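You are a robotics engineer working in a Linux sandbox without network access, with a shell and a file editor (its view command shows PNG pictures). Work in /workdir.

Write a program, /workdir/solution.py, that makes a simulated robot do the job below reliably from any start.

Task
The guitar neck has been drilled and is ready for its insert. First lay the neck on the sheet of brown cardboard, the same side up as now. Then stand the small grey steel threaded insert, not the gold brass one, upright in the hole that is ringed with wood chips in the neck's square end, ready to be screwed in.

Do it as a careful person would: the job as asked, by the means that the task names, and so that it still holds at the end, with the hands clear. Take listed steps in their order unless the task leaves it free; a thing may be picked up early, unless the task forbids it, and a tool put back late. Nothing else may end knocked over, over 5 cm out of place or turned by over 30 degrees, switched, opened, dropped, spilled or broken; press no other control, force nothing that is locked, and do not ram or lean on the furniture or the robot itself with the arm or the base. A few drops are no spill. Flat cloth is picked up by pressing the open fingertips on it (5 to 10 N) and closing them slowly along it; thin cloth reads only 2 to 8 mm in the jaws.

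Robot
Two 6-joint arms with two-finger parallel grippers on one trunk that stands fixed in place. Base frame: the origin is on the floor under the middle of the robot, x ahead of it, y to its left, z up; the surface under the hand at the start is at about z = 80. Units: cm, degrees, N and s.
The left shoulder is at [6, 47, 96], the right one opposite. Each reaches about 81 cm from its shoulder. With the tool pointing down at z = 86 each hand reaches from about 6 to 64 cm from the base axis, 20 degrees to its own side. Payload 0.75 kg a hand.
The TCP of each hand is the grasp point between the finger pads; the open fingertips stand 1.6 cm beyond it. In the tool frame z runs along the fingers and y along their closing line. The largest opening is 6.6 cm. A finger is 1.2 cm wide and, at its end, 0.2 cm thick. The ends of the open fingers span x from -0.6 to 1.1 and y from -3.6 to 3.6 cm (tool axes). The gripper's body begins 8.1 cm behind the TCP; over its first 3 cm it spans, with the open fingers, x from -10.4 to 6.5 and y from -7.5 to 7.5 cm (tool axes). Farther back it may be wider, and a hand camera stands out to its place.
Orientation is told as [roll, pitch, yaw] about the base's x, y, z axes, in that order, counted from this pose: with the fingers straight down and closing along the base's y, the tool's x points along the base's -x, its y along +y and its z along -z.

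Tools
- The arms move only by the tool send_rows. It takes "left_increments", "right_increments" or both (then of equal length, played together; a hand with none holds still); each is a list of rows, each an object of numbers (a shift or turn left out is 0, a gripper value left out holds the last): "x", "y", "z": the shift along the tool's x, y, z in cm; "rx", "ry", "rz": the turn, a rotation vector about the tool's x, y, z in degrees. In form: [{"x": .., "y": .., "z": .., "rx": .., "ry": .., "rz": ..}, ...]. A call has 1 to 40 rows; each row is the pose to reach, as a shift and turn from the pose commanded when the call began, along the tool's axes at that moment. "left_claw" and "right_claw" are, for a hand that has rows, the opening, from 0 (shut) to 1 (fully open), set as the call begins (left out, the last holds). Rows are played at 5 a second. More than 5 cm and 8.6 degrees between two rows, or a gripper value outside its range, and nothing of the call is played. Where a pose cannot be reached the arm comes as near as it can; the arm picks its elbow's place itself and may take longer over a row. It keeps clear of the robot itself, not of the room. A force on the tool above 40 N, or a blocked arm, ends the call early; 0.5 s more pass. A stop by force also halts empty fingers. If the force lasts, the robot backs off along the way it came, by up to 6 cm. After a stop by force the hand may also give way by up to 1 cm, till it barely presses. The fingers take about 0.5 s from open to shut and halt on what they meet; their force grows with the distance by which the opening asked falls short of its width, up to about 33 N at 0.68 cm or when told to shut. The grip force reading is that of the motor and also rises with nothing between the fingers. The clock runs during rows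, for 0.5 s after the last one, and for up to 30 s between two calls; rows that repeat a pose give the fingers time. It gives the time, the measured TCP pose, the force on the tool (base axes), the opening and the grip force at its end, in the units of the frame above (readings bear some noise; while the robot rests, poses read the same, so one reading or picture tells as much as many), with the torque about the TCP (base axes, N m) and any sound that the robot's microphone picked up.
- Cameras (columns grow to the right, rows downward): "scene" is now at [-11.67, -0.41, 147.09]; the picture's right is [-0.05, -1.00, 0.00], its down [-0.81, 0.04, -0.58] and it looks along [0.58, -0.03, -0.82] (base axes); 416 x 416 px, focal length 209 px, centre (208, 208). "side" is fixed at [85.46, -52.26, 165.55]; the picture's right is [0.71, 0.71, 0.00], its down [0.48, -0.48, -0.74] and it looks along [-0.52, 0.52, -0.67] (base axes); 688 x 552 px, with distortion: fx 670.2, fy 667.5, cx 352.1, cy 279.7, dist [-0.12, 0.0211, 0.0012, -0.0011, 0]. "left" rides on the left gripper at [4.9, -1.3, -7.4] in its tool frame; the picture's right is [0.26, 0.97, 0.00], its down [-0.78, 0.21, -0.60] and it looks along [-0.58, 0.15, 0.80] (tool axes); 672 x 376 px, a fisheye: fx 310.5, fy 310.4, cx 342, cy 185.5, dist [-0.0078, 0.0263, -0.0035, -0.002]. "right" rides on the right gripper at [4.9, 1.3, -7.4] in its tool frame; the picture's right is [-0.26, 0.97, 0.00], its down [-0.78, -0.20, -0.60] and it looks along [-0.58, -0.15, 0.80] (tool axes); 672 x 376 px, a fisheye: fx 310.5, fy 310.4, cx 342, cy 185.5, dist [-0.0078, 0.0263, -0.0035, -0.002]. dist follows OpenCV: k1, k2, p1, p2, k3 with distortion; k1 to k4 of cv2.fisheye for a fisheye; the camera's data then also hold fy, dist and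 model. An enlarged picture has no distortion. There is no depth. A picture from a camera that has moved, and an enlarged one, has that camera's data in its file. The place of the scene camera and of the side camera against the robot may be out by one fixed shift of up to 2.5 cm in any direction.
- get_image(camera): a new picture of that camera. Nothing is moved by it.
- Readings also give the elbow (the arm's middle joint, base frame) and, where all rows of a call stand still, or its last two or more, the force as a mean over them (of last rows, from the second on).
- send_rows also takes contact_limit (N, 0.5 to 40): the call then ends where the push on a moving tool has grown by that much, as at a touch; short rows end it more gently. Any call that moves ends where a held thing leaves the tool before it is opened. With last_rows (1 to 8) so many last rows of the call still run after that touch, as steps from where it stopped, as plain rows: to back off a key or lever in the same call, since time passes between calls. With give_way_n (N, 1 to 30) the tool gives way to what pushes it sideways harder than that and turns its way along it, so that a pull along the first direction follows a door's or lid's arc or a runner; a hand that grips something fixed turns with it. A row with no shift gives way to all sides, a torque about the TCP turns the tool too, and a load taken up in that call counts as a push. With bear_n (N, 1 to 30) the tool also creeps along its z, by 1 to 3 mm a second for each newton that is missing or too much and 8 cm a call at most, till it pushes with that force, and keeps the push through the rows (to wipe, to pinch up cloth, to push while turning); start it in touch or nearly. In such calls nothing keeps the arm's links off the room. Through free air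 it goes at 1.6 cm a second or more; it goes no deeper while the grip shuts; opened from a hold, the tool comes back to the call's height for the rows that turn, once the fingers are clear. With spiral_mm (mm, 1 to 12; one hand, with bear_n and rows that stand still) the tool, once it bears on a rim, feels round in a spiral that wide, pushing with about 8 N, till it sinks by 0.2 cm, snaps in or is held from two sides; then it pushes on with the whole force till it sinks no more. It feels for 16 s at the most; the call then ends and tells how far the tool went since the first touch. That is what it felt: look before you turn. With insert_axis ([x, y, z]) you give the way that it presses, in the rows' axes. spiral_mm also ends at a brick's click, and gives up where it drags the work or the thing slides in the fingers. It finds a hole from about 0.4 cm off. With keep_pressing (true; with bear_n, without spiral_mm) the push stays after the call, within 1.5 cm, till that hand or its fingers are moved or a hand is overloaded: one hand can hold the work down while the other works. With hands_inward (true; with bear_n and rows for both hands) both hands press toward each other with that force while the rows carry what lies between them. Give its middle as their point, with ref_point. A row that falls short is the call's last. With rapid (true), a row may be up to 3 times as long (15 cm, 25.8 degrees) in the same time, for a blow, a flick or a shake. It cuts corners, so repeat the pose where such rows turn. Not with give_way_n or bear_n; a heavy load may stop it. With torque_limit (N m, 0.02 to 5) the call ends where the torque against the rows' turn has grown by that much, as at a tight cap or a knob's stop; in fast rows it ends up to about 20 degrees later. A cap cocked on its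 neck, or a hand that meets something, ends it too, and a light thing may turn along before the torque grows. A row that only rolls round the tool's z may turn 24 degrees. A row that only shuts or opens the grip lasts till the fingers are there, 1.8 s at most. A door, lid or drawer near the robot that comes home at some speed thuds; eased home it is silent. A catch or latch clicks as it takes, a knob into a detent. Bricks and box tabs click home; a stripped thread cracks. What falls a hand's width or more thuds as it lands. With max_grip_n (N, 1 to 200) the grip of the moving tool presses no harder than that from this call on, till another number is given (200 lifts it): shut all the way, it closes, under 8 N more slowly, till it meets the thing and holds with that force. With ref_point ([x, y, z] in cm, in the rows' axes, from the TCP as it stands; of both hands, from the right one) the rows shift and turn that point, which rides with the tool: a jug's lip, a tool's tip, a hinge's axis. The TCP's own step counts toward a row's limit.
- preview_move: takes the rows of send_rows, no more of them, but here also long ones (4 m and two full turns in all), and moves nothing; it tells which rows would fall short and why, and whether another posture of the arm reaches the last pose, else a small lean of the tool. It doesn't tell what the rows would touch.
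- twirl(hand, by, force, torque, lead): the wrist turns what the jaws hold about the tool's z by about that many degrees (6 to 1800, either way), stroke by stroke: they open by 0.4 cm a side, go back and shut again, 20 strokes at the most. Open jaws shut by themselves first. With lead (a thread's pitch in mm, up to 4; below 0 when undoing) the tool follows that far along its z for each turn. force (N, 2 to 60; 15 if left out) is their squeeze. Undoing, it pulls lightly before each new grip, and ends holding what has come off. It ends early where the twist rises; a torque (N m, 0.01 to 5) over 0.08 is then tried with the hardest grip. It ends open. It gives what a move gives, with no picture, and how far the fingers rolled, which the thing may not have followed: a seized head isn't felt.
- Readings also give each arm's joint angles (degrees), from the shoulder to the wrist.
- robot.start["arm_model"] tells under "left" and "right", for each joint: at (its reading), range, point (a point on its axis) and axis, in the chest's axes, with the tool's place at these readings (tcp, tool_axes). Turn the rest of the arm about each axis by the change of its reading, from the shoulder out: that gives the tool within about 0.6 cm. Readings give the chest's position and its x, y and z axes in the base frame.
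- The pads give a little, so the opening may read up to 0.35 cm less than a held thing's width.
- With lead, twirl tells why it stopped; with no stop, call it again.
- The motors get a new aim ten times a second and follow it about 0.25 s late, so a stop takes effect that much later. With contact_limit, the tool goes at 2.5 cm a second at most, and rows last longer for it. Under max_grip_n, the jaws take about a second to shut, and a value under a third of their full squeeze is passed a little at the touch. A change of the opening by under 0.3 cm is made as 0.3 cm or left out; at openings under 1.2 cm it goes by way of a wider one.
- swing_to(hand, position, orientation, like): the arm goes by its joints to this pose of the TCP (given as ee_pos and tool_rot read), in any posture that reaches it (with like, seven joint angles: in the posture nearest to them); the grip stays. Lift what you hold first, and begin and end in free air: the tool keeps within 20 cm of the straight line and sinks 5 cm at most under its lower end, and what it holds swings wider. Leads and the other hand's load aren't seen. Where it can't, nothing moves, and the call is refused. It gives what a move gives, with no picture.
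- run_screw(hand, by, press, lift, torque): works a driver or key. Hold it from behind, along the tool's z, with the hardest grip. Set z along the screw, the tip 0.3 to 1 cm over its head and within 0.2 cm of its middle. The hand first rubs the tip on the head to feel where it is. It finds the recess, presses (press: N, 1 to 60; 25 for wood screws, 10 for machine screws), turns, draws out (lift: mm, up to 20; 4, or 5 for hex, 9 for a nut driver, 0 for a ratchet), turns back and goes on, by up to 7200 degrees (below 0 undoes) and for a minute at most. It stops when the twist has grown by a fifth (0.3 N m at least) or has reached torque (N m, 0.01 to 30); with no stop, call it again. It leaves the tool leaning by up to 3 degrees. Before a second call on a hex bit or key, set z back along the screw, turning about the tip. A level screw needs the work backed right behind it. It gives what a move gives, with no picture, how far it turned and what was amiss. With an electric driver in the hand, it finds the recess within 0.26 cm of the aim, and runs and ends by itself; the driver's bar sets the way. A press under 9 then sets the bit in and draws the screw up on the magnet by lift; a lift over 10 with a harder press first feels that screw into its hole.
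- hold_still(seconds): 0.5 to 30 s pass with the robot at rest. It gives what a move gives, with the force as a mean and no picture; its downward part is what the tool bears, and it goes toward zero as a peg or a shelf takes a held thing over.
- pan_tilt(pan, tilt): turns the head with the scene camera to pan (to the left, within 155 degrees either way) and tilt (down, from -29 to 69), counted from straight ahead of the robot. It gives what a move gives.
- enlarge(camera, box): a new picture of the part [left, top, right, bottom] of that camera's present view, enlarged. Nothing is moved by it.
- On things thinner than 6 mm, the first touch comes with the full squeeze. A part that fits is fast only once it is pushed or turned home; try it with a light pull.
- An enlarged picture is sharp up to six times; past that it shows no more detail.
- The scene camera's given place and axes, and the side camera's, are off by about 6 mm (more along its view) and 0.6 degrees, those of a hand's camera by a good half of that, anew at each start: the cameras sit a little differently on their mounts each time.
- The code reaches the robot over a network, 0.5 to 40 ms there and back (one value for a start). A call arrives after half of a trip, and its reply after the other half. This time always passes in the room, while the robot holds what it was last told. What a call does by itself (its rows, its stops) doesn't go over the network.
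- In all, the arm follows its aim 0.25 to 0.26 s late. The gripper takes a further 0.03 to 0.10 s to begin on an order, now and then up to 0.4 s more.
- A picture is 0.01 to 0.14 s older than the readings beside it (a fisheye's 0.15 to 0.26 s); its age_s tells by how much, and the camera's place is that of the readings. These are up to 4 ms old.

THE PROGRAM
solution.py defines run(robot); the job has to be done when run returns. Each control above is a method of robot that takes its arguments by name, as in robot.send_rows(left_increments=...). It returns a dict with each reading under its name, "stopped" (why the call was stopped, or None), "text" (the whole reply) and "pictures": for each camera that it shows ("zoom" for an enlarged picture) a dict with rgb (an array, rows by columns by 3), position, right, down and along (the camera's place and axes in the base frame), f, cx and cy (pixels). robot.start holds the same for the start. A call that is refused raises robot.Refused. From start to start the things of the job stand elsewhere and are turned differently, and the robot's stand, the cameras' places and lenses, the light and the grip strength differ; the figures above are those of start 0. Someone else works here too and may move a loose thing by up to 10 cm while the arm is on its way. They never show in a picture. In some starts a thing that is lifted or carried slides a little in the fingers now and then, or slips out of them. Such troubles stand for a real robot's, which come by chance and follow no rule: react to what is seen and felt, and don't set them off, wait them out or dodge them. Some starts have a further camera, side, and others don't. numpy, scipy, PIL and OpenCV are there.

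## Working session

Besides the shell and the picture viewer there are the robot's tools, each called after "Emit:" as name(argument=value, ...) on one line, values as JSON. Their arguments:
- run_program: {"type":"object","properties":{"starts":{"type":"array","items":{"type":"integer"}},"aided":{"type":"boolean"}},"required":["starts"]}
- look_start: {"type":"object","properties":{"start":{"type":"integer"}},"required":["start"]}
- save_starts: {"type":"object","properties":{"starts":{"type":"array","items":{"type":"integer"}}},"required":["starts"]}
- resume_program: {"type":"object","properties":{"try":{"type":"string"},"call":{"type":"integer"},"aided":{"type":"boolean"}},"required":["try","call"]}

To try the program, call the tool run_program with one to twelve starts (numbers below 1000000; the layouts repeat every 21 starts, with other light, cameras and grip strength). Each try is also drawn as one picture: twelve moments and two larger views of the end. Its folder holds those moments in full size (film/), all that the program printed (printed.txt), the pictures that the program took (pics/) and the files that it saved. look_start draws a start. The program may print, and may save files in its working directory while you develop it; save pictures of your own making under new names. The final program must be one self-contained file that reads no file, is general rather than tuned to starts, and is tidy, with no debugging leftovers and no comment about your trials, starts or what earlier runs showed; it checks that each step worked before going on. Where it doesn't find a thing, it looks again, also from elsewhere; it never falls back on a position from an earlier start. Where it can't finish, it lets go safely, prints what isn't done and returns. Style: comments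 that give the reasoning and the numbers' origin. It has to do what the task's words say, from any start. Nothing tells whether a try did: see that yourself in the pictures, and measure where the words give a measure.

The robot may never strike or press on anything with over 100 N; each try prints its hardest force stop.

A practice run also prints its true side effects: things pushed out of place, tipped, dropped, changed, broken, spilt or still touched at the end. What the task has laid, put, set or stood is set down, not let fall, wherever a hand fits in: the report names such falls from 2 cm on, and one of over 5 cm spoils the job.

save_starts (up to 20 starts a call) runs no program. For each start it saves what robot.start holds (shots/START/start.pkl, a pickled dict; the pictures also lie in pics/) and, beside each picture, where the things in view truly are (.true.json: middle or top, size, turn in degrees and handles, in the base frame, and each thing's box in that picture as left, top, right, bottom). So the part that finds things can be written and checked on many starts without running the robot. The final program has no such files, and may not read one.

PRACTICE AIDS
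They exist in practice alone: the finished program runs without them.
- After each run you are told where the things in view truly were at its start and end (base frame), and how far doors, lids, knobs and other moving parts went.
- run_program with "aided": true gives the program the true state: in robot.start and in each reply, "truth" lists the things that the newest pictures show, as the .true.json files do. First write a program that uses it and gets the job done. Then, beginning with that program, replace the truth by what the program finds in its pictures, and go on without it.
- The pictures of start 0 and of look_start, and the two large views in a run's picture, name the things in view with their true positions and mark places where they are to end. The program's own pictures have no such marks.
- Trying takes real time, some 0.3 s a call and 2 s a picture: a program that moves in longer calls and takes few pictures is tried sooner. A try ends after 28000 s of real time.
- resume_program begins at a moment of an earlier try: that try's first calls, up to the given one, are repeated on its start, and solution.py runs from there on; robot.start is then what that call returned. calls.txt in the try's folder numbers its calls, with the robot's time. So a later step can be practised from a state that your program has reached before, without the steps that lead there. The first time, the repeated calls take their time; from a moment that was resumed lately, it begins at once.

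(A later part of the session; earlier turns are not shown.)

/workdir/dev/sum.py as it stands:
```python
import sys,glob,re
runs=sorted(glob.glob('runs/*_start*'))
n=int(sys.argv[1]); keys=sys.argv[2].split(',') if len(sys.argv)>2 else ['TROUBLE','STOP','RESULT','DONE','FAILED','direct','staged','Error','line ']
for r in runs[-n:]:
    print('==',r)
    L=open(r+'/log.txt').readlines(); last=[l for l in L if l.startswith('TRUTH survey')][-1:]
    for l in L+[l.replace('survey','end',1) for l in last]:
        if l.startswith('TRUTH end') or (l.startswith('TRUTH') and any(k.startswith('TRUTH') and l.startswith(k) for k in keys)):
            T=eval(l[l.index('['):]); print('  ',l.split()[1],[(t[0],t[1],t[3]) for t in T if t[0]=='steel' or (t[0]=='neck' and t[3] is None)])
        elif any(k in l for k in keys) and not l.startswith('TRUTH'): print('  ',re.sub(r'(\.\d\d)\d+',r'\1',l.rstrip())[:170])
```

Emit:
run_program(starts=[247,248,249,250,251,252,253,254,255,256,257,258])

```text
start 247: the program ran to its end; ended at 169 s after 119 calls; force stops 0; side effects: none; picture: runs/050_start247/film.png
truly, at the start (base frame, cm): guitar neck middle [31.5, -18.4, 81.3], turned -90.0 degrees; cardboard sheet middle [57.7, 6.3, 80.2], turned 90.0 degrees; steel threaded insert middle [48.6, -2.6, 81.0], turned 90.0 degrees; neck heel hole top [31.5, 8.0, 80.9], turned -90.0 degrees; brass threaded insert middle [48.7, 7.4, 81.0], turned 90.0 degrees; right bench drawer middle [42.2, -13.0, 67.8], slid to 0.0 (shut 0.0, open 34.0)
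truly, at the end (base frame, cm): guitar neck middle [54.6, 1.8, 81.7], turned -96.0 degrees; cardboard sheet middle [57.7, 6.3, 80.2], turned 90.0 degrees; steel threaded insert middle [57.5, 28.0, 83.7], turned 119.0 degrees; neck heel hole top [57.5, 28.0, 81.3], turned -96.0 degrees; black neck bolt middle [35.0, 65.0, 83.6], turned -90.0 degrees; mahogany trial block middle [35.0, 65.0, 81.4], turned -90.0 degrees; plywood board middle [62.6, -55.1, 97.8], turned -90.0 degrees; grip mat middle [63.5, -56.5, 97.2], its own corners [[50.2, -36.0, 97.2], [50.2, -76.1, 97.2], [71.0, -77.4, 97.2], [80.0, -36.0, 97.2]], 100% lying open; drill chuck middle [65.0, -55.0, 118.1], turned to 0.0 degrees (shut 0.0, open 360.0); long hex key middle [48.3, 70.0, 81.0], turned -90.0 degrees; drill press table middle [64.5, -55.6, 95.4], slid to 0.0 (shut 0.0, open 4.0); vise jaw middle [20.8, 83.0, 85.8], slid to 8.0 (shut 0.0, open 9.0)
truly, parts that move: right bench drawer slides from 0 (shut) to 340 (open) mm: 0 at the start, 0 to 0 on the way, 0 at the end; vise jaw slides from 0 (shut) to 90 (open) mm: 80 at the start, 80 to 80 on the way, 80 at the end; left bench drawer slides from 0 (shut) to 340 (open) mm: 0 at the start, 0 to 0 on the way, 0 at the end; drill chuck turns from 0 (shut) to 360 (open) degrees: 0 at the start, 0 to 0 on the way, 0 at the end; drill press table slides from 0 (shut) to 40 (open) mm: 0 at the start, 0 to 0 on the way, 0 at the end; drill quill slides from 0 (shut) to 60 (open) mm: 0 at the start, 0 to 0 on the way, 0 at the end; drill press switch turns from -25 (shut) to 25 (open) degrees: -25 at the start, -25 to -25 on the way, -25 at the end; quill lock lever turns from 0 (shut) to 70 (open) degrees: 70 at the start, 70 to 70 on the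 way, 70 at the end
Looking again: the steel insert is not where it was expected.

start 248: the program ran to its end; ended at 217 s after 154 calls; force stops 0; side effects: none; picture: runs/050_start248/film.png
truly, at the start (base frame, cm): guitar neck middle [28.1, 20.2, 81.3], turned 96.0 degrees; cardboard sheet middle [57.8, 0.4, 80.2], turned -84.0 degrees; steel threaded insert middle [65.8, 10.3, 81.0], turned -84.0 degrees; neck heel hole top [30.8, -6.0, 80.9], turned 96.0 degrees; right bench drawer middle [42.2, -18.0, 67.8], slid to 0.0 (shut 0.0, open 34.0); brass threaded insert middle [66.9, 0.3, 81.0], turned -84.0 degrees
truly, at the end (base frame, cm): guitar neck middle [49.4, 4.1, 81.7], turned 102.0 degrees; cardboard sheet middle [57.8, 0.4, 80.2], turned -84.0 degrees; steel threaded insert middle [54.7, -21.7, 83.7], turned -117.0 degrees; neck heel hole top [54.7, -21.7, 81.3], turned 102.0 degrees; black neck bolt middle [35.0, 60.0, 83.6], turned -90.0 degrees; mahogany trial block middle [35.0, 60.0, 81.4], turned -90.0 degrees; long hex key middle [48.3, 65.0, 81.0], turned -90.0 degrees; vise jaw middle [20.8, 78.0, 85.8], slid to 8.0 (shut 0.0, open 9.0); plywood board middle [62.6, -60.1, 97.8], turned -90.0 degrees; grip mat middle [63.5, -61.5, 97.2], its own corners [[50.2, -41.0, 97.2], [50.2, -81.1, 97.2], [71.0, -82.4, 97.2], [80.0, -41.0, 97.2]], 100% lying open; drill chuck middle [65.0, -60.0, 118.1], turned to 0.0 degrees (shut 0.0, open 360.0); quill lock lever middle [63.9, -52.5, 128.0], turned to 70.0 degrees (shut 0.0, open 70.0); drill press table middle [64.5, -60.6, 95.4], slid to 0.0 (shut 0.0, open 4.0); vise handle middle [12.1, 78.0, 84.0], turned to 7200.0 degrees (shut 0.0, open 8100.0); drill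 quill middle [65.0, -60.0, 128.9], slid to 0.0 (shut 0.0, open 6.0)
truly, parts that move: right bench drawer slides from 0 (shut) to 340 (open) mm: 0 at the start, 0 to 0 on the way, 0 at the end; vise jaw slides from 0 (shut) to 90 (open) mm: 80 at the start, 80 to 80 on the way, 80 at the end; vise handle turns from 0 (shut) to 8100 (open) degrees: 7200 at the start, 7200 to 7200 on the way, 7200 at the end; drill chuck turns from 0 (shut) to 360 (open) degrees: 0 at the start, 0 to 0 on the way, 0 at the end; quill lock lever turns from 0 (shut) to 70 (open) degrees: 70 at the start, 70 to 70 on the way, 70 at the end; drill press table slides from 0 (shut) to 40 (open) mm: 0 at the start, 0 to 0 on the way, 0 at the end; drill quill slides from 0 (shut) to 60 (open) mm: 0 at the start, 0 to 0 on the way, 0 at the end; drill press switch turns from -25 (shut) to 25 (open) degrees: -25 at the start, -25 to -25 on the way, -25 at the end
Looking again: the steel insert is not where it was expected.

start 249: the program ran to its end; ended at 358 s after 243 calls; force stops 0; side effects: none; picture: runs/050_start249/film.png
truly, at the start (base frame, cm): guitar neck middle [32.8, 24.7, 81.3], turned 83.0 degrees; cardboard sheet middle [61.4, 6.2, 80.2], turned -91.0 degrees; steel threaded insert middle [70.6, 15.0, 81.0], turned -91.0 degrees; neck heel hole top [29.7, -1.5, 80.9], turned 83.0 degrees; black neck bolt middle [35.0, 65.0, 83.6], turned -90.0 degrees; mahogany trial block middle [35.0, 65.0, 81.4], turned -90.0 degrees; long hex key middle [48.3, 70.0, 81.0], turned -90.0 degrees; brass threaded insert middle [70.4, 5.0, 81.0], turned -91.0 degrees; sanding block middle [77.0, 57.0, 81.5], turned -10.0 degrees
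truly, at the end (base frame, cm): guitar neck middle [52.2, 11.0, 81.7], turned 83.0 degrees; cardboard sheet middle [61.4, 6.2, 80.2], turned -91.0 degrees; steel threaded insert middle [49.1, -15.2, 83.7], turned -154.0 degrees; neck heel hole top [49.1, -15.2, 81.3], turned 83.0 degrees; mahogany trial block middle [35.0, 65.0, 81.4], turned -90.0 degrees; plywood board middle [62.6, -55.1, 97.8], turned -90.0 degrees; drill press switch middle [56.7, -54.3, 133.2], turned to -25.0 degrees (shut -25.0, open 25.0); grip mat middle [63.5, -56.5, 97.2], its own corners [[50.2, -36.0, 97.2], [50.2, -76.1, 97.2], [71.0, -77.3, 97.2], [80.0, -36.0, 97.2]], 100% lying open; drill chuck middle [65.0, -55.0, 118.1], turned to 0.0 degrees (shut 0.0, open 360.0); long hex key middle [48.3, 70.0, 81.0], turned -90.0 degrees; drill press table middle [64.5, -55.6, 95.4], slid to 0.0 (shut 0.0, open 4.0); quill lock lever middle [63.9, -47.4, 128.0], turned to 70.0 degrees (shut 0.0, open 70.0); vise jaw middle [20.8, 83.0, 85.8], slid to 8.0 (shut 0.0, open 9.0); drill quill middle [65.0, -55.0, 128.9], slid to 0.0 (shut 0.0, open 6.0)
truly, parts that move: vise jaw slides from 0 (shut) to 90 (open) mm: 80 at the start, 80 to 80 on the way, 80 at the end; drill chuck turns from 0 (shut) to 360 (open) degrees: 0 at the start, 0 to 0 on the way, 0 at the end; drill press table slides from 0 (shut) to 40 (open) mm: 0 at the start, 0 to 0 on the way, 0 at the end; quill lock lever turns from 0 (shut) to 70 (open) degrees: 70 at the start, 70 to 70 on the way, 70 at the end; drill press switch turns from -25 (shut) to 25 (open) degrees: -25 at the start, -25 to -25 on the way, -25 at the end; drill quill slides from 0 (shut) to 60 (open) mm: 0 at the start, 0 to 0 on the way, 0 at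 the end
Looking again: a move was cut short: stopped in row 8 (right hand): the held thing left the tool; the commanded pose is now the measured one.
Looking again: a move was cut short: stopped in row 6 (left hand): the held thing left the tool; the commanded pose is now the measured one.
Looking again: a move was cut short: stopped in row 7 (right hand): the held thing left the tool; the commanded pose is now the measured one.

start 250: the program ran to its end; ended at 196 s after 133 calls; force stops 0; side effects: none; picture: runs/050_start250/film.png
truly, at the start (base frame, cm): guitar neck middle [28.0, -18.7, 81.3], turned -82.0 degrees; cardboard sheet middle [58.7, 6.8, 80.2], turned 88.0 degrees; steel threaded insert middle [49.4, -1.9, 81.0], turned 88.0 degrees; neck heel hole top [24.2, 7.4, 80.9], turned -82.0 degrees; brass threaded insert middle [49.7, 8.1, 81.0], turned 88.0 degrees
truly, at the end (base frame, cm): guitar neck middle [55.6, 4.4, 81.7], turned -95.0 degrees; cardboard sheet middle [58.7, 6.8, 80.2], turned 88.0 degrees; steel threaded insert middle [57.7, 30.7, 83.7], turned 116.0 degrees; neck heel hole top [57.7, 30.7, 81.3], turned -95.0 degrees; black neck bolt middle [35.0, 65.0, 83.6], turned -90.0 degrees; mahogany trial block middle [35.0, 65.0, 81.4], turned -90.0 degrees; plywood board middle [62.6, -55.1, 97.8], turned -90.0 degrees; drill chuck middle [65.0, -55.0, 118.1], turned to 0.0 degrees (shut 0.0, open 360.0); grip mat middle [63.5, -56.5, 97.2], its own corners [[50.2, -36.0, 97.2], [50.2, -76.1, 97.2], [71.0, -77.4, 97.2], [80.0, -36.0, 97.2]], 100% lying open; long hex key middle [48.3, 70.0, 81.0], turned -90.0 degrees; drill press table middle [64.5, -55.6, 95.4], slid to 0.0 (shut 0.0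, open 4.0); quill lock lever middle [63.9, -47.5, 128.0], turned to 70.0 degrees (shut 0.0, open 70.0); vise jaw middle [20.8, 83.0, 85.8], slid to 8.0 (shut 0.0, open 9.0)
truly, parts that move: vise jaw slides from 0 (shut) to 90 (open) mm: 80 at the start, 80 to 80 on the way, 80 at the end; drill press switch turns from -25 (shut) to 25 (open) degrees: -25 at the start, -25 to -25 on the way, -25 at the end; drill chuck turns from 0 (shut) to 360 (open) degrees: 0 at the start, 0 to 0 on the way, 0 at the end; drill press table slides from 0 (shut) to 40 (open) mm: 0 at the start, 0 to 0 on the way, 0 at the end; quill lock lever turns from 0 (shut) to 70 (open) degrees: 70 at the start, 70 to 70 on the way, 70 at the end; drill quill slides from 0 (shut) to 60 (open) mm: 0 at the start, 0 to 0 on the way, 0 at the end; right bench drawer slides from 0 (shut) to 340 (open) mm: 0 at the start, 0 to 0 on the way, 0 at the end
Looking again: a move was cut short: stopped in row 5 (left hand): the held thing left the tool; the commanded pose is now the measured one.

start 251: the program ran to its end; ended at 239 s after 169 calls; force stops 0; side effects: none; picture: runs/050_start251/film.png
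truly, at the start (base frame, cm): guitar neck middle [31.5, -18.4, 81.3], turned -90.0 degrees; cardboard sheet middle [59.0, 3.5, 80.2], turned 91.0 degrees; steel threaded insert middle [50.2, -5.7, 81.0], turned 91.0 degrees; neck heel hole top [31.5, 8.0, 80.9], turned -90.0 degrees; brass threaded insert middle [50.0, 4.3, 81.0], turned 91.0 degrees
truly, at the end (base frame, cm): guitar neck middle [56.0, 3.9, 81.7], turned -93.0 degrees; cardboard sheet middle [59.0, 3.5, 80.2], turned 91.0 degrees; steel threaded insert middle [57.5, 30.2, 83.7], turned 114.0 degrees; neck heel hole top [57.5, 30.2, 81.3], turned -93.0 degrees; black neck bolt middle [35.0, 65.0, 83.6], turned -90.0 degrees; mahogany trial block middle [35.0, 65.0, 81.4], turned -90.0 degrees; plywood board middle [62.6, -55.1, 97.8], turned -90.0 degrees; grip mat middle [63.5, -56.5, 97.2], its own corners [[50.2, -36.0, 97.2], [50.2, -76.1, 97.2], [71.0, -77.4, 97.2], [80.0, -36.0, 97.2]], 100% lying open; drill chuck middle [65.0, -55.0, 118.1], turned to 0.0 degrees (shut 0.0, open 360.0); long hex key middle [48.3, 70.0, 81.0], turned -90.0 degrees; drill press table middle [64.5, -55.6, 95.4], slid to 0.0 (shut 0.0, open 4.0); vise jaw middle [20.8, 83.0, 85.8], slid to 8.0 (shut 0.0, open 9.0)
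truly, parts that move: vise jaw slides from 0 (shut) to 90 (open) mm: 80 at the start, 80 to 80 on the way, 80 at the end; drill press switch turns from -25 (shut) to 25 (open) degrees: -25 at the start, -25 to -25 on the way, -25 at the end; drill chuck turns from 0 (shut) to 360 (open) degrees: 0 at the start, 0 to 0 on the way, 0 at the end; drill press table slides from 0 (shut) to 40 (open) mm: 0 at the start, 0 to 0 on the way, 0 at the end; quill lock lever turns from 0 (shut) to 70 (open) degrees: 70 at the start, 70 to 70 on the way, 70 at the end; drill quill slides from 0 (shut) to 60 (open) mm: 0 at the start, 0 to 0 on the way, 0 at the end
Looking again: a move was cut short: stopped in row 7 (right hand): the held thing left the tool; the commanded pose is now the measured one.

start 252: the program ran to its end; ended at 194 s after 138 calls; force stops 0; side effects: none; picture: runs/050_start252/film.png
truly, at the start (base frame, cm): guitar neck middle [26.2, -9.5, 81.3], turned -92.0 degrees; cardboard sheet middle [58.2, 0.2, 80.2], turned 88.0 degrees; steel threaded insert middle [49.0, -8.6, 81.0], turned 88.0 degrees; neck heel hole top [27.3, 16.8, 80.9], turned -92.0 degrees; brass threaded insert middle [49.2, 1.4, 81.0], turned 88.0 degrees; right bench drawer middle [42.2, -13.0, 67.8], slid to 0.0 (shut 0.0, open 34.0)
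truly, at the end (base frame, cm): guitar neck middle [55.0, -3.8, 81.7], turned -91.0 degrees; cardboard sheet middle [58.2, 0.2, 80.2], turned 88.0 degrees; steel threaded insert middle [55.3, 22.6, 83.7], turned 104.0 degrees; neck heel hole top [55.3, 22.6, 81.3], turned -91.0 degrees; mahogany trial block middle [35.0, 65.0, 81.4], turned -90.0 degrees; plywood board middle [62.6, -55.1, 97.8], turned -90.0 degrees; drill press switch middle [56.6, -54.3, 133.2], turned to -25.0 degrees (shut -25.0, open 25.0); grip mat middle [63.5, -56.5, 97.2], its own corners [[50.2, -36.0, 97.2], [50.2, -76.1, 97.2], [71.0, -77.4, 97.2], [80.0, -36.0, 97.2]], 100% lying open; long hex key middle [48.3, 70.0, 81.0], turned -90.0 degrees; drill chuck middle [65.0, -55.0, 118.1], turned to 0.0 degrees (shut 0.0, open 360.0); drill press table middle [64.5, -55.6, 95.4], slid to 0.0 (shut 0.0, open 4.0); quill lock lever middle [63.9, -47.5, 128.0], turned to 70.0 degrees (shut 0.0, open 70.0); drill quill middle [65.0, -55.0, 128.9], slid to 0.0 (shut 0.0, open 6.0)
truly, parts that move: right bench drawer slides from 0 (shut) to 340 (open) mm: 0 at the start, 0 to 0 on the way, 0 at the end; left bench drawer slides from 0 (shut) to 340 (open) mm: 0 at the start, 0 to 0 on the way, 0 at the end; drill press switch turns from -25 (shut) to 25 (open) degrees: -25 at the start, -25 to -25 on the way, -25 at the end; drill chuck turns from 0 (shut) to 360 (open) degrees: 0 at the start, 0 to 0 on the way, 0 at the end; drill press table slides from 0 (shut) to 40 (open) mm: 0 at the start, 0 to 0 on the way, 0 at the end; quill lock lever turns from 0 (shut) to 70 (open) degrees: 70 at the start, 70 to 70 on the way, 70 at the end; drill quill slides from 0 (shut) to 60 (open) mm: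 0 at the start, 0 to 0 on the way, 0 at the end; vise jaw slides from 0 (shut) to 90 (open) mm: 80 at the start, 80 to 80 on the way, 80 at the end

start 253: the program ran to its end; ended at 166 s after 117 calls; force stops 0; side effects: none; picture: runs/050_start253/film.png
truly, at the start (base frame, cm): guitar neck middle [36.5, -13.4, 81.3], turned -90.0 degrees; cardboard sheet middle [62.2, 8.5, 80.2], turned 91.0 degrees; steel threaded insert middle [53.4, -0.7, 81.0], turned 91.0 degrees; neck heel hole top [36.5, 13.0, 80.9], turned -90.0 degrees; brass threaded insert middle [53.2, 9.3, 81.0], turned 91.0 degrees; right bench drawer middle [47.2, -8.0, 67.8], slid to 0.0 (shut 0.0, open 34.0)
truly, at the end (base frame, cm): guitar neck middle [58.5, 3.4, 81.7], turned -95.0 degrees; cardboard sheet middle [62.2, 8.5, 80.2], turned 91.0 degrees; steel threaded insert middle [60.6, 29.6, 83.7], turned 118.0 degrees; neck heel hole top [60.6, 29.6, 81.3], turned -95.0 degrees; black neck bolt middle [40.0, 70.0, 83.6], turned -90.0 degrees; mahogany trial block middle [40.0, 70.0, 81.4], turned -90.0 degrees; drill press switch middle [61.6, -49.3, 133.2], turned to -25.0 degrees (shut -25.0, open 25.0); plywood board middle [67.6, -50.1, 97.8], turned -90.0 degrees; grip mat middle [68.5, -51.5, 97.2], its own corners [[55.2, -31.0, 97.2], [55.2, -71.1, 97.2], [76.0, -72.4, 97.2], [85.0, -31.0, 97.2]], 100% lying open; drill chuck middle [70.0, -50.0, 118.1], turned to 0.0 degrees (shut 0.0, open 360.0); long hex key middle [53.3, 75.0, 81.0], turned -90.0 degrees; drill press table middle [69.5, -50.7, 95.4], slid to 0.0 (shut 0.0, open 4.0)
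truly, parts that move: right bench drawer slides from 0 (shut) to 340 (open) mm: 0 at the start, 0 to 0 on the way, 0 at the end; drill press switch turns from -25 (shut) to 25 (open) degrees: -25 at the start, -25 to -25 on the way, -25 at the end; drill chuck turns from 0 (shut) to 360 (open) degrees: 0 at the start, 0 to 0 on the way, 0 at the end; drill press table slides from 0 (shut) to 40 (open) mm: 0 at the start, 0 to 0 on the way, 0 at the end; left bench drawer slides from 0 (shut) to 340 (open) mm: 0 at the start, 0 to 0 on the way, 0 at the end
Looking again: the steel insert is not where it was expected.

start 254: the program ran to its end; ended at 303 s after 212 calls; force stops 0; side effects: none; picture: runs/050_start254/film.png
truly, at the start (base frame, cm): guitar neck middle [23.9, 39.6, 81.3], turned 89.0 degrees; cardboard sheet middle [55.6, 5.2, 80.2], turned 92.0 degrees; steel threaded insert middle [46.9, -4.1, 81.0], turned 92.0 degrees; neck heel hole top [23.7, 13.3, 80.9], turned 89.0 degrees; brass threaded insert middle [46.6, 5.9, 81.0], turned 92.0 degrees; black neck bolt middle [35.0, 65.0, 83.6], turned -90.0 degrees; left bench drawer middle [42.2, 45.0, 67.8], slid to 0.0 (shut 0.0, open 34.0); mahogany trial block middle [35.0, 65.0, 81.4], turned -90.0 degrees; long hex key middle [48.3, 70.0, 81.0], turned -90.0 degrees
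truly, at the end (base frame, cm): guitar neck middle [53.8, 10.3, 81.7], turned 86.0 degrees; cardboard sheet middle [55.6, 5.2, 80.2], turned 92.0 degrees; steel threaded insert middle [51.9, -15.9, 83.7], turned 82.0 degrees; neck heel hole top [51.9, -16.0, 81.3], turned 86.0 degrees; black neck bolt middle [35.0, 65.0, 83.6], turned -90.0 degrees; mahogany trial block middle [35.0, 65.0, 81.4], turned -90.0 degrees; plywood board middle [62.6, -55.1, 97.8], turned -90.0 degrees; grip mat middle [63.5, -56.5, 97.2], its own corners [[50.2, -36.0, 97.2], [50.2, -76.1, 97.2], [71.0, -77.4, 97.2], [80.0, -36.0, 97.2]], 100% lying open; drill chuck middle [65.0, -55.0, 118.1], turned to 0.0 degrees (shut 0.0, open 360.0); long hex key middle [48.3, 70.0, 81.0], turned -90.0 degrees; drill press table middle [64.5, -55.6, 95.4], slid to 0.0 (shut 0.0, open 4.0); quill lock lever middle [63.9, -47.5, 128.0], turned to 70.0 degrees (shut 0.0, open 70.0); drill quill middle [65.0, -55.0, 128.9], slid to 0.0 (shut 0.0, open 6.0); vise jaw middle [20.8, 83.0, 85.8], slid to 8.0 (shut 0.0, open 9.0); left bench drawer middle [42.2, 45.0, 67.8], slid to 0.0 (shut 0.0, open 34.0)
truly, parts that move: left bench drawer slides from 0 (shut) to 340 (open) mm: 0 at the start, 0 to 0 on the way, 0 at the end; vise jaw slides from 0 (shut) to 90 (open) mm: 80 at the start, 80 to 80 on the way, 80 at the end; drill press switch turns from -25 (shut) to 25 (open) degrees: -25 at the start, -25 to -25 on the way, -25 at the end; drill chuck turns from 0 (shut) to 360 (open) degrees: 0 at the start, 0 to 0 on the way, 0 at the end; drill press table slides from 0 (shut) to 40 (open) mm: 0 at the start, 0 to 0 on the way, 0 at the end; quill lock lever turns from 0 (shut) to 70 (open) degrees: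 70 at the start, 70 to 70 on the way, 70 at the end; drill quill slides from 0 (shut) to 60 (open) mm: 0 at the start, 0 to 0 on the way, 0 at the end; vise handle turns from 0 (shut) to 8100 (open) degrees: 7200 at the start, 7200 to 7200 on the way, 7200 at the end
Looking again: a move was cut short: stopped in row 6 (right hand): the held thing left the tool; the commanded pose is now the measured one.
Looking again: a move was cut short: stopped in row 4 (left hand): the held thing left the tool; the commanded pose is now the measured one.
Looking again: a move was cut short: stopped in row 9 (right hand): the held thing left the tool; the commanded pose is now the measured one.

start 255: the program ran to its end; ended at 141 s after 97 calls; force stops 0; side effects: none; picture: runs/050_start255/film.png
truly, at the start (base frame, cm): guitar neck middle [31.5, -18.4, 81.3], turned -90.0 degrees; cardboard sheet middle [55.5, 5.5, 80.2], turned 90.0 degrees; steel threaded insert middle [46.5, -3.5, 81.0], turned 90.0 degrees; neck heel hole top [31.5, 8.0, 80.9], turned -90.0 degrees; brass threaded insert middle [46.5, 6.5, 81.0], turned 90.0 degrees
truly, at the end (base frame, cm): guitar neck middle [52.4, 1.1, 81.7], turned -97.0 degrees; cardboard sheet middle [55.5, 5.5, 80.2], turned 90.0 degrees; steel threaded insert middle [55.6, 27.3, 83.7], turned 117.0 degrees; neck heel hole top [55.6, 27.3, 81.3], turned -97.0 degrees; black neck bolt middle [35.0, 65.0, 83.6], turned -90.0 degrees; mahogany trial block middle [35.0, 65.0, 81.4], turned -90.0 degrees; plywood board middle [62.6, -55.1, 97.8], turned -90.0 degrees; drill press switch middle [56.6, -54.3, 133.2], turned to -25.0 degrees (shut -25.0, open 25.0); grip mat middle [63.5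, -56.5, 97.2], its own corners [[50.2, -36.0, 97.2], [50.2, -76.1, 97.2], [71.0, -77.4, 97.2], [80.0, -36.0, 97.2]], 100% lying open; drill chuck middle [65.0, -55.0, 118.1], turned to 0.0 degrees (shut 0.0, open 360.0); long hex key middle [48.3, 70.0, 81.0], turned -90.0 degrees; drill press table middle [64.5, -55.6, 95.4], slid to 0.0 (shut 0.0, open 4.0); quill lock lever middle [63.9, -47.5, 128.0], turned to 70.0 degrees (shut 0.0, open 70.0); vise jaw middle [20.8, 83.0, 85.8], slid to 8.0 (shut 0.0, open 9.0); drill quill middle [65.0, -55.0, 128.9], slid to 0.0 (shut 0.0, open 6.0)
truly, parts that move: vise jaw slides from 0 (shut) to 90 (open) mm: 80 at the start, 80 to 80 on the way, 80 at the end; drill press switch turns from -25 (shut) to 25 (open) degrees: -25 at the start, -25 to -25 on the way, -25 at the end; drill chuck turns from 0 (shut) to 360 (open) degrees: 0 at the start, 0 to 0 on the way, 0 at the end; drill press table slides from 0 (shut) to 40 (open) mm: 0 at the start, 0 to 0 on the way, 0 at the end; quill lock lever turns from 0 (shut) to 70 (open) degrees: 70 at the start, 70 to 70 on the way, 70 at the end; drill quill slides from 0 (shut) to 60 (open) mm: 0 at the start, 0 to 0 on the way, 0 at the end

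start 256: the program ran to its end; ended at 187 s after 139 calls; force stops 0; side effects: none; picture: runs/050_start256/film.png
truly, at the start (base frame, cm): guitar neck middle [31.5, -8.4, 81.3], turned -90.0 degrees; cardboard sheet middle [56.1, 4.9, 80.2], turned -89.0 degrees; steel threaded insert middle [64.9, 14.1, 81.0], turned -89.0 degrees; neck heel hole top [31.5, 18.0, 80.9], turned -90.0 degrees; brass threaded insert middle [65.1, 4.1, 81.0], turned -89.0 degrees
truly, at the end (base frame, cm): guitar neck middle [47.2, 2.2, 81.7], turned -89.0 degrees; cardboard sheet middle [56.1, 4.9, 80.2], turned -89.0 degrees; steel threaded insert middle [46.5, 28.6, 83.7], turned -71.0 degrees; neck heel hole top [46.6, 28.6, 81.3], turned -89.0 degrees; plywood board middle [62.6, -45.1, 97.8], turned -90.0 degrees; black neck bolt middle [35.0, 75.0, 83.6], turned -90.0 degrees; drill press switch middle [56.7, -44.3, 133.2], turned to -25.0 degrees (shut -25.0, open 25.0); grip mat middle [63.5, -46.5, 97.2], its own corners [[50.2, -26.0, 97.2], [50.2, -66.1, 97.2], [71.0, -67.4, 97.2], [80.0, -26.0, 97.2]], 100% lying open; drill chuck middle [65.0, -45.0, 118.1], turned to 0.0 degrees (shut 0.0, open 360.0); mahogany trial block middle [35.0, 75.0, 81.4], turned -90.0 degrees; drill press table middle [64.5, -45.6, 95.4], slid to 0.0 (shut 0.0, open 4.0); quill lock lever middle [63.9, -37.5, 128.0], turned to 70.0 degrees (shut 0.0, open 70.0); drill quill middle [65.0, -45.0, 128.9], slid to 0.0 (shut 0.0, open 6.0); left bench drawer middle [42.2, 55.0, 67.8], slid to 0.0 (shut 0.0, open 34.0)
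truly, parts that move: drill press switch turns from -25 (shut) to 25 (open) degrees: -25 at the start, -25 to -25 on the way, -25 at the end; drill chuck turns from 0 (shut) to 360 (open) degrees: 0 at the start, 0 to 0 on the way, 0 at the end; drill press table slides from 0 (shut) to 40 (open) mm: 0 at the start, 0 to 0 on the way, 0 at the end; quill lock lever turns from 0 (shut) to 70 (open) degrees: 70 at the start, 70 to 70 on the way, 70 at the end; drill quill slides from 0 (shut) to 60 (open) mm: 0 at the start, 0 to 0 on the way, 0 at the end; left bench drawer slides from 0 (shut) to 340 (open) mm: 0 at the start, 0 to 0 on the way, 0 at the end

start 257: the program ran to its end; ended at 216 s after 156 calls; force stops 0; side effects: none; picture: runs/050_start257/film.png
truly, at the start (base frame, cm): guitar neck middle [31.5, 32.0, 81.3], turned 89.0 degrees; cardboard sheet middle [62.3, 5.9, 80.2], turned 96.0 degrees; steel threaded insert middle [54.3, -4.0, 81.0], turned 96.0 degrees; neck heel hole top [31.0, 5.7, 80.9], turned 89.0 degrees; right bench drawer middle [47.2, -13.0, 67.8], slid to 0.0 (shut 0.0, open 34.0)
truly, at the end (base frame, cm): guitar neck middle [59.9, 10.4, 81.7], turned 87.0 degrees; cardboard sheet middle [62.3, 5.9, 80.2], turned 96.0 degrees; neck heel hole top [58.7, -15.9, 81.3], turned 87.0 degrees; black neck bolt middle [40.0, 65.0, 83.6], turned -90.0 degrees; mahogany trial block middle [40.0, 65.0, 81.4], turned -90.0 degrees; long hex key middle [53.3, 70.0, 81.0], turned -90.0 degrees; drill press switch middle [61.7, -54.3, 133.2], turned to -25.0 degrees (shut -25.0, open 25.0); vise jaw middle [25.8, 83.0, 85.8], slid to 8.0 (shut 0.0, open 9.0); plywood board middle [67.6, -55.1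, 97.8], turned -90.0 degrees; grip mat middle [68.5, -56.5, 97.2], its own corners [[55.2, -36.0, 97.2], [55.2, -76.1, 97.2], [76.0, -77.3, 97.2], [85.0, -36.0, 97.2]], 100% lying open; drill chuck middle [70.0, -55.0, 118.1], turned to 0.0 degrees (shut 0.0, open 360.0); vise handle middle [17.1, 83.0, 84.0], turned to 7200.0 degrees (shut 0.0, open 8100.0)
truly, parts that move: right bench drawer slides from 0 (shut) to 340 (open) mm: 0 at the start, 0 to 0 on the way, 0 at the end; vise jaw slides from 0 (shut) to 90 (open) mm: 80 at the start, 80 to 80 on the way, 80 at the end; vise handle turns from 0 (shut) to 8100 (open) degrees: 7200 at the start, 7200 to 7200 on the way, 7200 at the end; drill chuck turns from 0 (shut) to 360 (open) degrees: 0 at the start, 0 to 0 on the way, 0 at the end; drill press switch turns from -25 (shut) to 25 (open) degrees: -25 at the start, -25 to -25 on the way, -25 at the end; left bench drawer slides from 0 (shut) to 340 (open) mm: 0 at the start, 0 to 0 on the way, 0 at the end; drill press table slides from 0 (shut) to 40 (open) mm: 0 at the start, 0 to 0 on the way, 0 at the end; quill lock lever turns from 0 (shut) to 70 (open) degrees: 70 at the start, 70 to 70 on the way, 70 at the end
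Looking again: the steel insert is not where it was expected.

start 258: the program ran to its end; ended at 272 s after 182 calls; force stops 0; side effects: none; picture: runs/050_start258/film.png
truly, at the start (base frame, cm): guitar neck middle [31.3, -27.1, 81.3], turned -84.0 degrees; cardboard sheet middle [59.8, 6.2, 80.2], turned 94.0 degrees; steel threaded insert middle [51.5, -3.5, 81.0], turned 94.0 degrees; neck heel hole top [28.7, -0.9, 80.9], turned -84.0 degrees; brass threaded insert middle [50.8, 6.5, 81.0], turned 94.0 degrees
truly, at the end (base frame, cm): guitar neck middle [57.5, 3.0, 81.7], turned -92.0 degrees; cardboard sheet middle [59.8, 6.2, 80.2], turned 94.0 degrees; steel threaded insert middle [58.5, 29.3, 83.7], turned 118.0 degrees; neck heel hole top [58.5, 29.3, 81.3], turned -92.0 degrees; black neck bolt middle [35.0, 65.0, 83.6], turned -90.0 degrees; mahogany trial block middle [35.0, 65.0, 81.4], turned -90.0 degrees; plywood board middle [62.6, -55.1, 97.8], turned -90.0 degrees; drill press switch middle [56.6, -54.3, 133.2], turned to -25.0 degrees (shut -25.0, open 25.0); long hex key middle [48.3, 70.0, 81.0], turned -90.0 degrees; grip mat middle [63.5, -56.5, 97.2], its own corners [[50.2, -36.0, 97.2], [50.2, -76.1, 97.2], [71.0, -77.4, 97.2], [80.0, -36.0, 97.2]], 100% lying open; drill chuck middle [65.0, -55.0, 118.1], turned to 0.0 degrees (shut 0.0, open 360.0); drill press table middle [64.5, -55.6, 95.4], slid to 0.0 (shut 0.0, open 4.0); quill lock lever middle [63.9, -47.5, 128.0], turned to 70.0 degrees (shut 0.0, open 70.0); vise jaw middle [20.8, 83.0, 85.8], slid to 8.0 (shut 0.0, open 9.0); drill quill middle [65.0, -55.0, 128.9], slid to 0.0 (shut 0.0, open 6.0)
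truly, parts that move: vise jaw slides from 0 (shut) to 90 (open) mm: 80 at the start, 80 to 80 on the way, 80 at the end; drill press switch turns from -25 (shut) to 25 (open) degrees: -25 at the start, -25 to -25 on the way, -25 at the end; drill chuck turns from 0 (shut) to 360 (open) degrees: 0 at the start, 0 to 0 on the way, 0 at the end; drill press table slides from 0 (shut) to 40 (open) mm: 0 at the start, 0 to 0 on the way, 0 at the end; quill lock lever turns from 0 (shut) to 70 (open) degrees: 70 at the start, 70 to 70 on the way, 70 at the end; drill quill slides from 0 (shut) to 60 (open) mm: 0 at the start, 0 to 0 on the way, 0 at the end
Looking again: a move was cut short: stopped in row 7 (right hand): the held thing left the tool; the commanded pose is now the measured one.
Looking again: a move was cut short: stopped in row 6 (right hand): the held thing left the tool; the commanded pose is now the measured one.
Looking again: the steel insert is not where it was expected.
```

```bash
cd /workdir; python3 dev/sum.py 12 RESULT,FAILED,staged,Error,brush; grep -v '^  ' runs/050_start257/log.txt | tail -12 | cut -c1-170; ls runs/050_start257 runs/050_start257/film
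```

```text
== runs/050_start247
   RESULT [ 0.1  -0.04 -0.06] 0.45
== runs/050_start248
   staged 4.57 left 48.00 [ 47.4  -10.95  80.4 ]
   staged 4.00 left 42.0 [45.9  -3.45 80.4 ]
   RESULT [-0.02  0.   -0.06] 0.30
== runs/050_start249
   staged 7.96 left 50.00 [ 39.49 -14.62  80.  ]
   brush [0.22 0.   0.29]
   RESULT [ 0.08  0.03 -0.06] 0.58
== runs/050_start250
   RESULT [ 0.02  0.05 -0.06] 0.25
== runs/050_start251
   staged 2.70 right 17.99 [42.39 -0.85 80.4 ]
   RESULT [-0.03 -0.02 -0.09] 0.13
== runs/050_start252
   staged 3.03 right 12.00 [45.49 -5.92 80.4 ]
   RESULT [-0.03  0.06 -0.07] 0.13
== runs/050_start253
   RESULT [-0.05 -0.02 -0.04] 0.19
== runs/050_start254
   RESULT [-0.01  0.04 -0.15] 0.38
== runs/050_start255
   RESULT [-0.02  0.   -0.05] 0.39
== runs/050_start256
   staged 2.40 left 37.99 [58.94 19.   80.4 ]
   RESULT [ 0.07  0.01 -0.11] 0.13
== runs/050_start257
   RESULT [-0.09 -0.02 -0.06] 0.67
   staged 6.18 left 12.00 [40.2   3.64 80.  ]
   RESULT [-0.    0.04 -0.07] 0.36
== runs/050_start258
   staged 2.97 right 25.99 [47.27  2.64 80.4 ]
   RESULT [-0.    0.   -0.05] 0.29
held [ 0.39 -0.04  0.36] 0.3297121119381955
hole [ 58.09 -15.26  83.16] [-0.03 -0.02  0.02] 0.72
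socket [0.02 0.   0.01] [0.42 0.41] 0.83 0
held [ 0.37 -0.05  0.36] 0.5896827288483365
hole [ 58.11 -15.25  83.18] [0.01 0.02 0.02] 0.77
down 0.7 [0.06 0.09 0.66]
down 0.05 [-0.03  0.02  0.07]
grip [('right', 3.02, 0.0, array([ 58.18, -15.05,  83.66]))]
socket [ 0.02  0.02 -0.14] [-0.37  0.03] 0.79 0
RESULT [-0.    0.04 -0.07] 0.36789645199451254
survey neck [ 58.15 -15.19] 87.35035224855882 sheet [61.7   6.64] 95.5 steel [ 58.13 -15.2   83.1 ] [52.87  6.67 80.4 ] 0.9807178408930313
DONE
runs/050_start257:
calls.txt
dump.pkl
film
film.png
log.pkl
log.txt
pics
printed.txt
solution.py

runs/050_start257/film:
00_0s.png
01_15s.png
02_41s.png
03_62s.png
04_81s.png
05_93s.png
06_109s.png
07_131s.png
08_152s.png
09_178s.png
10_200s.png
11_216s.png
```

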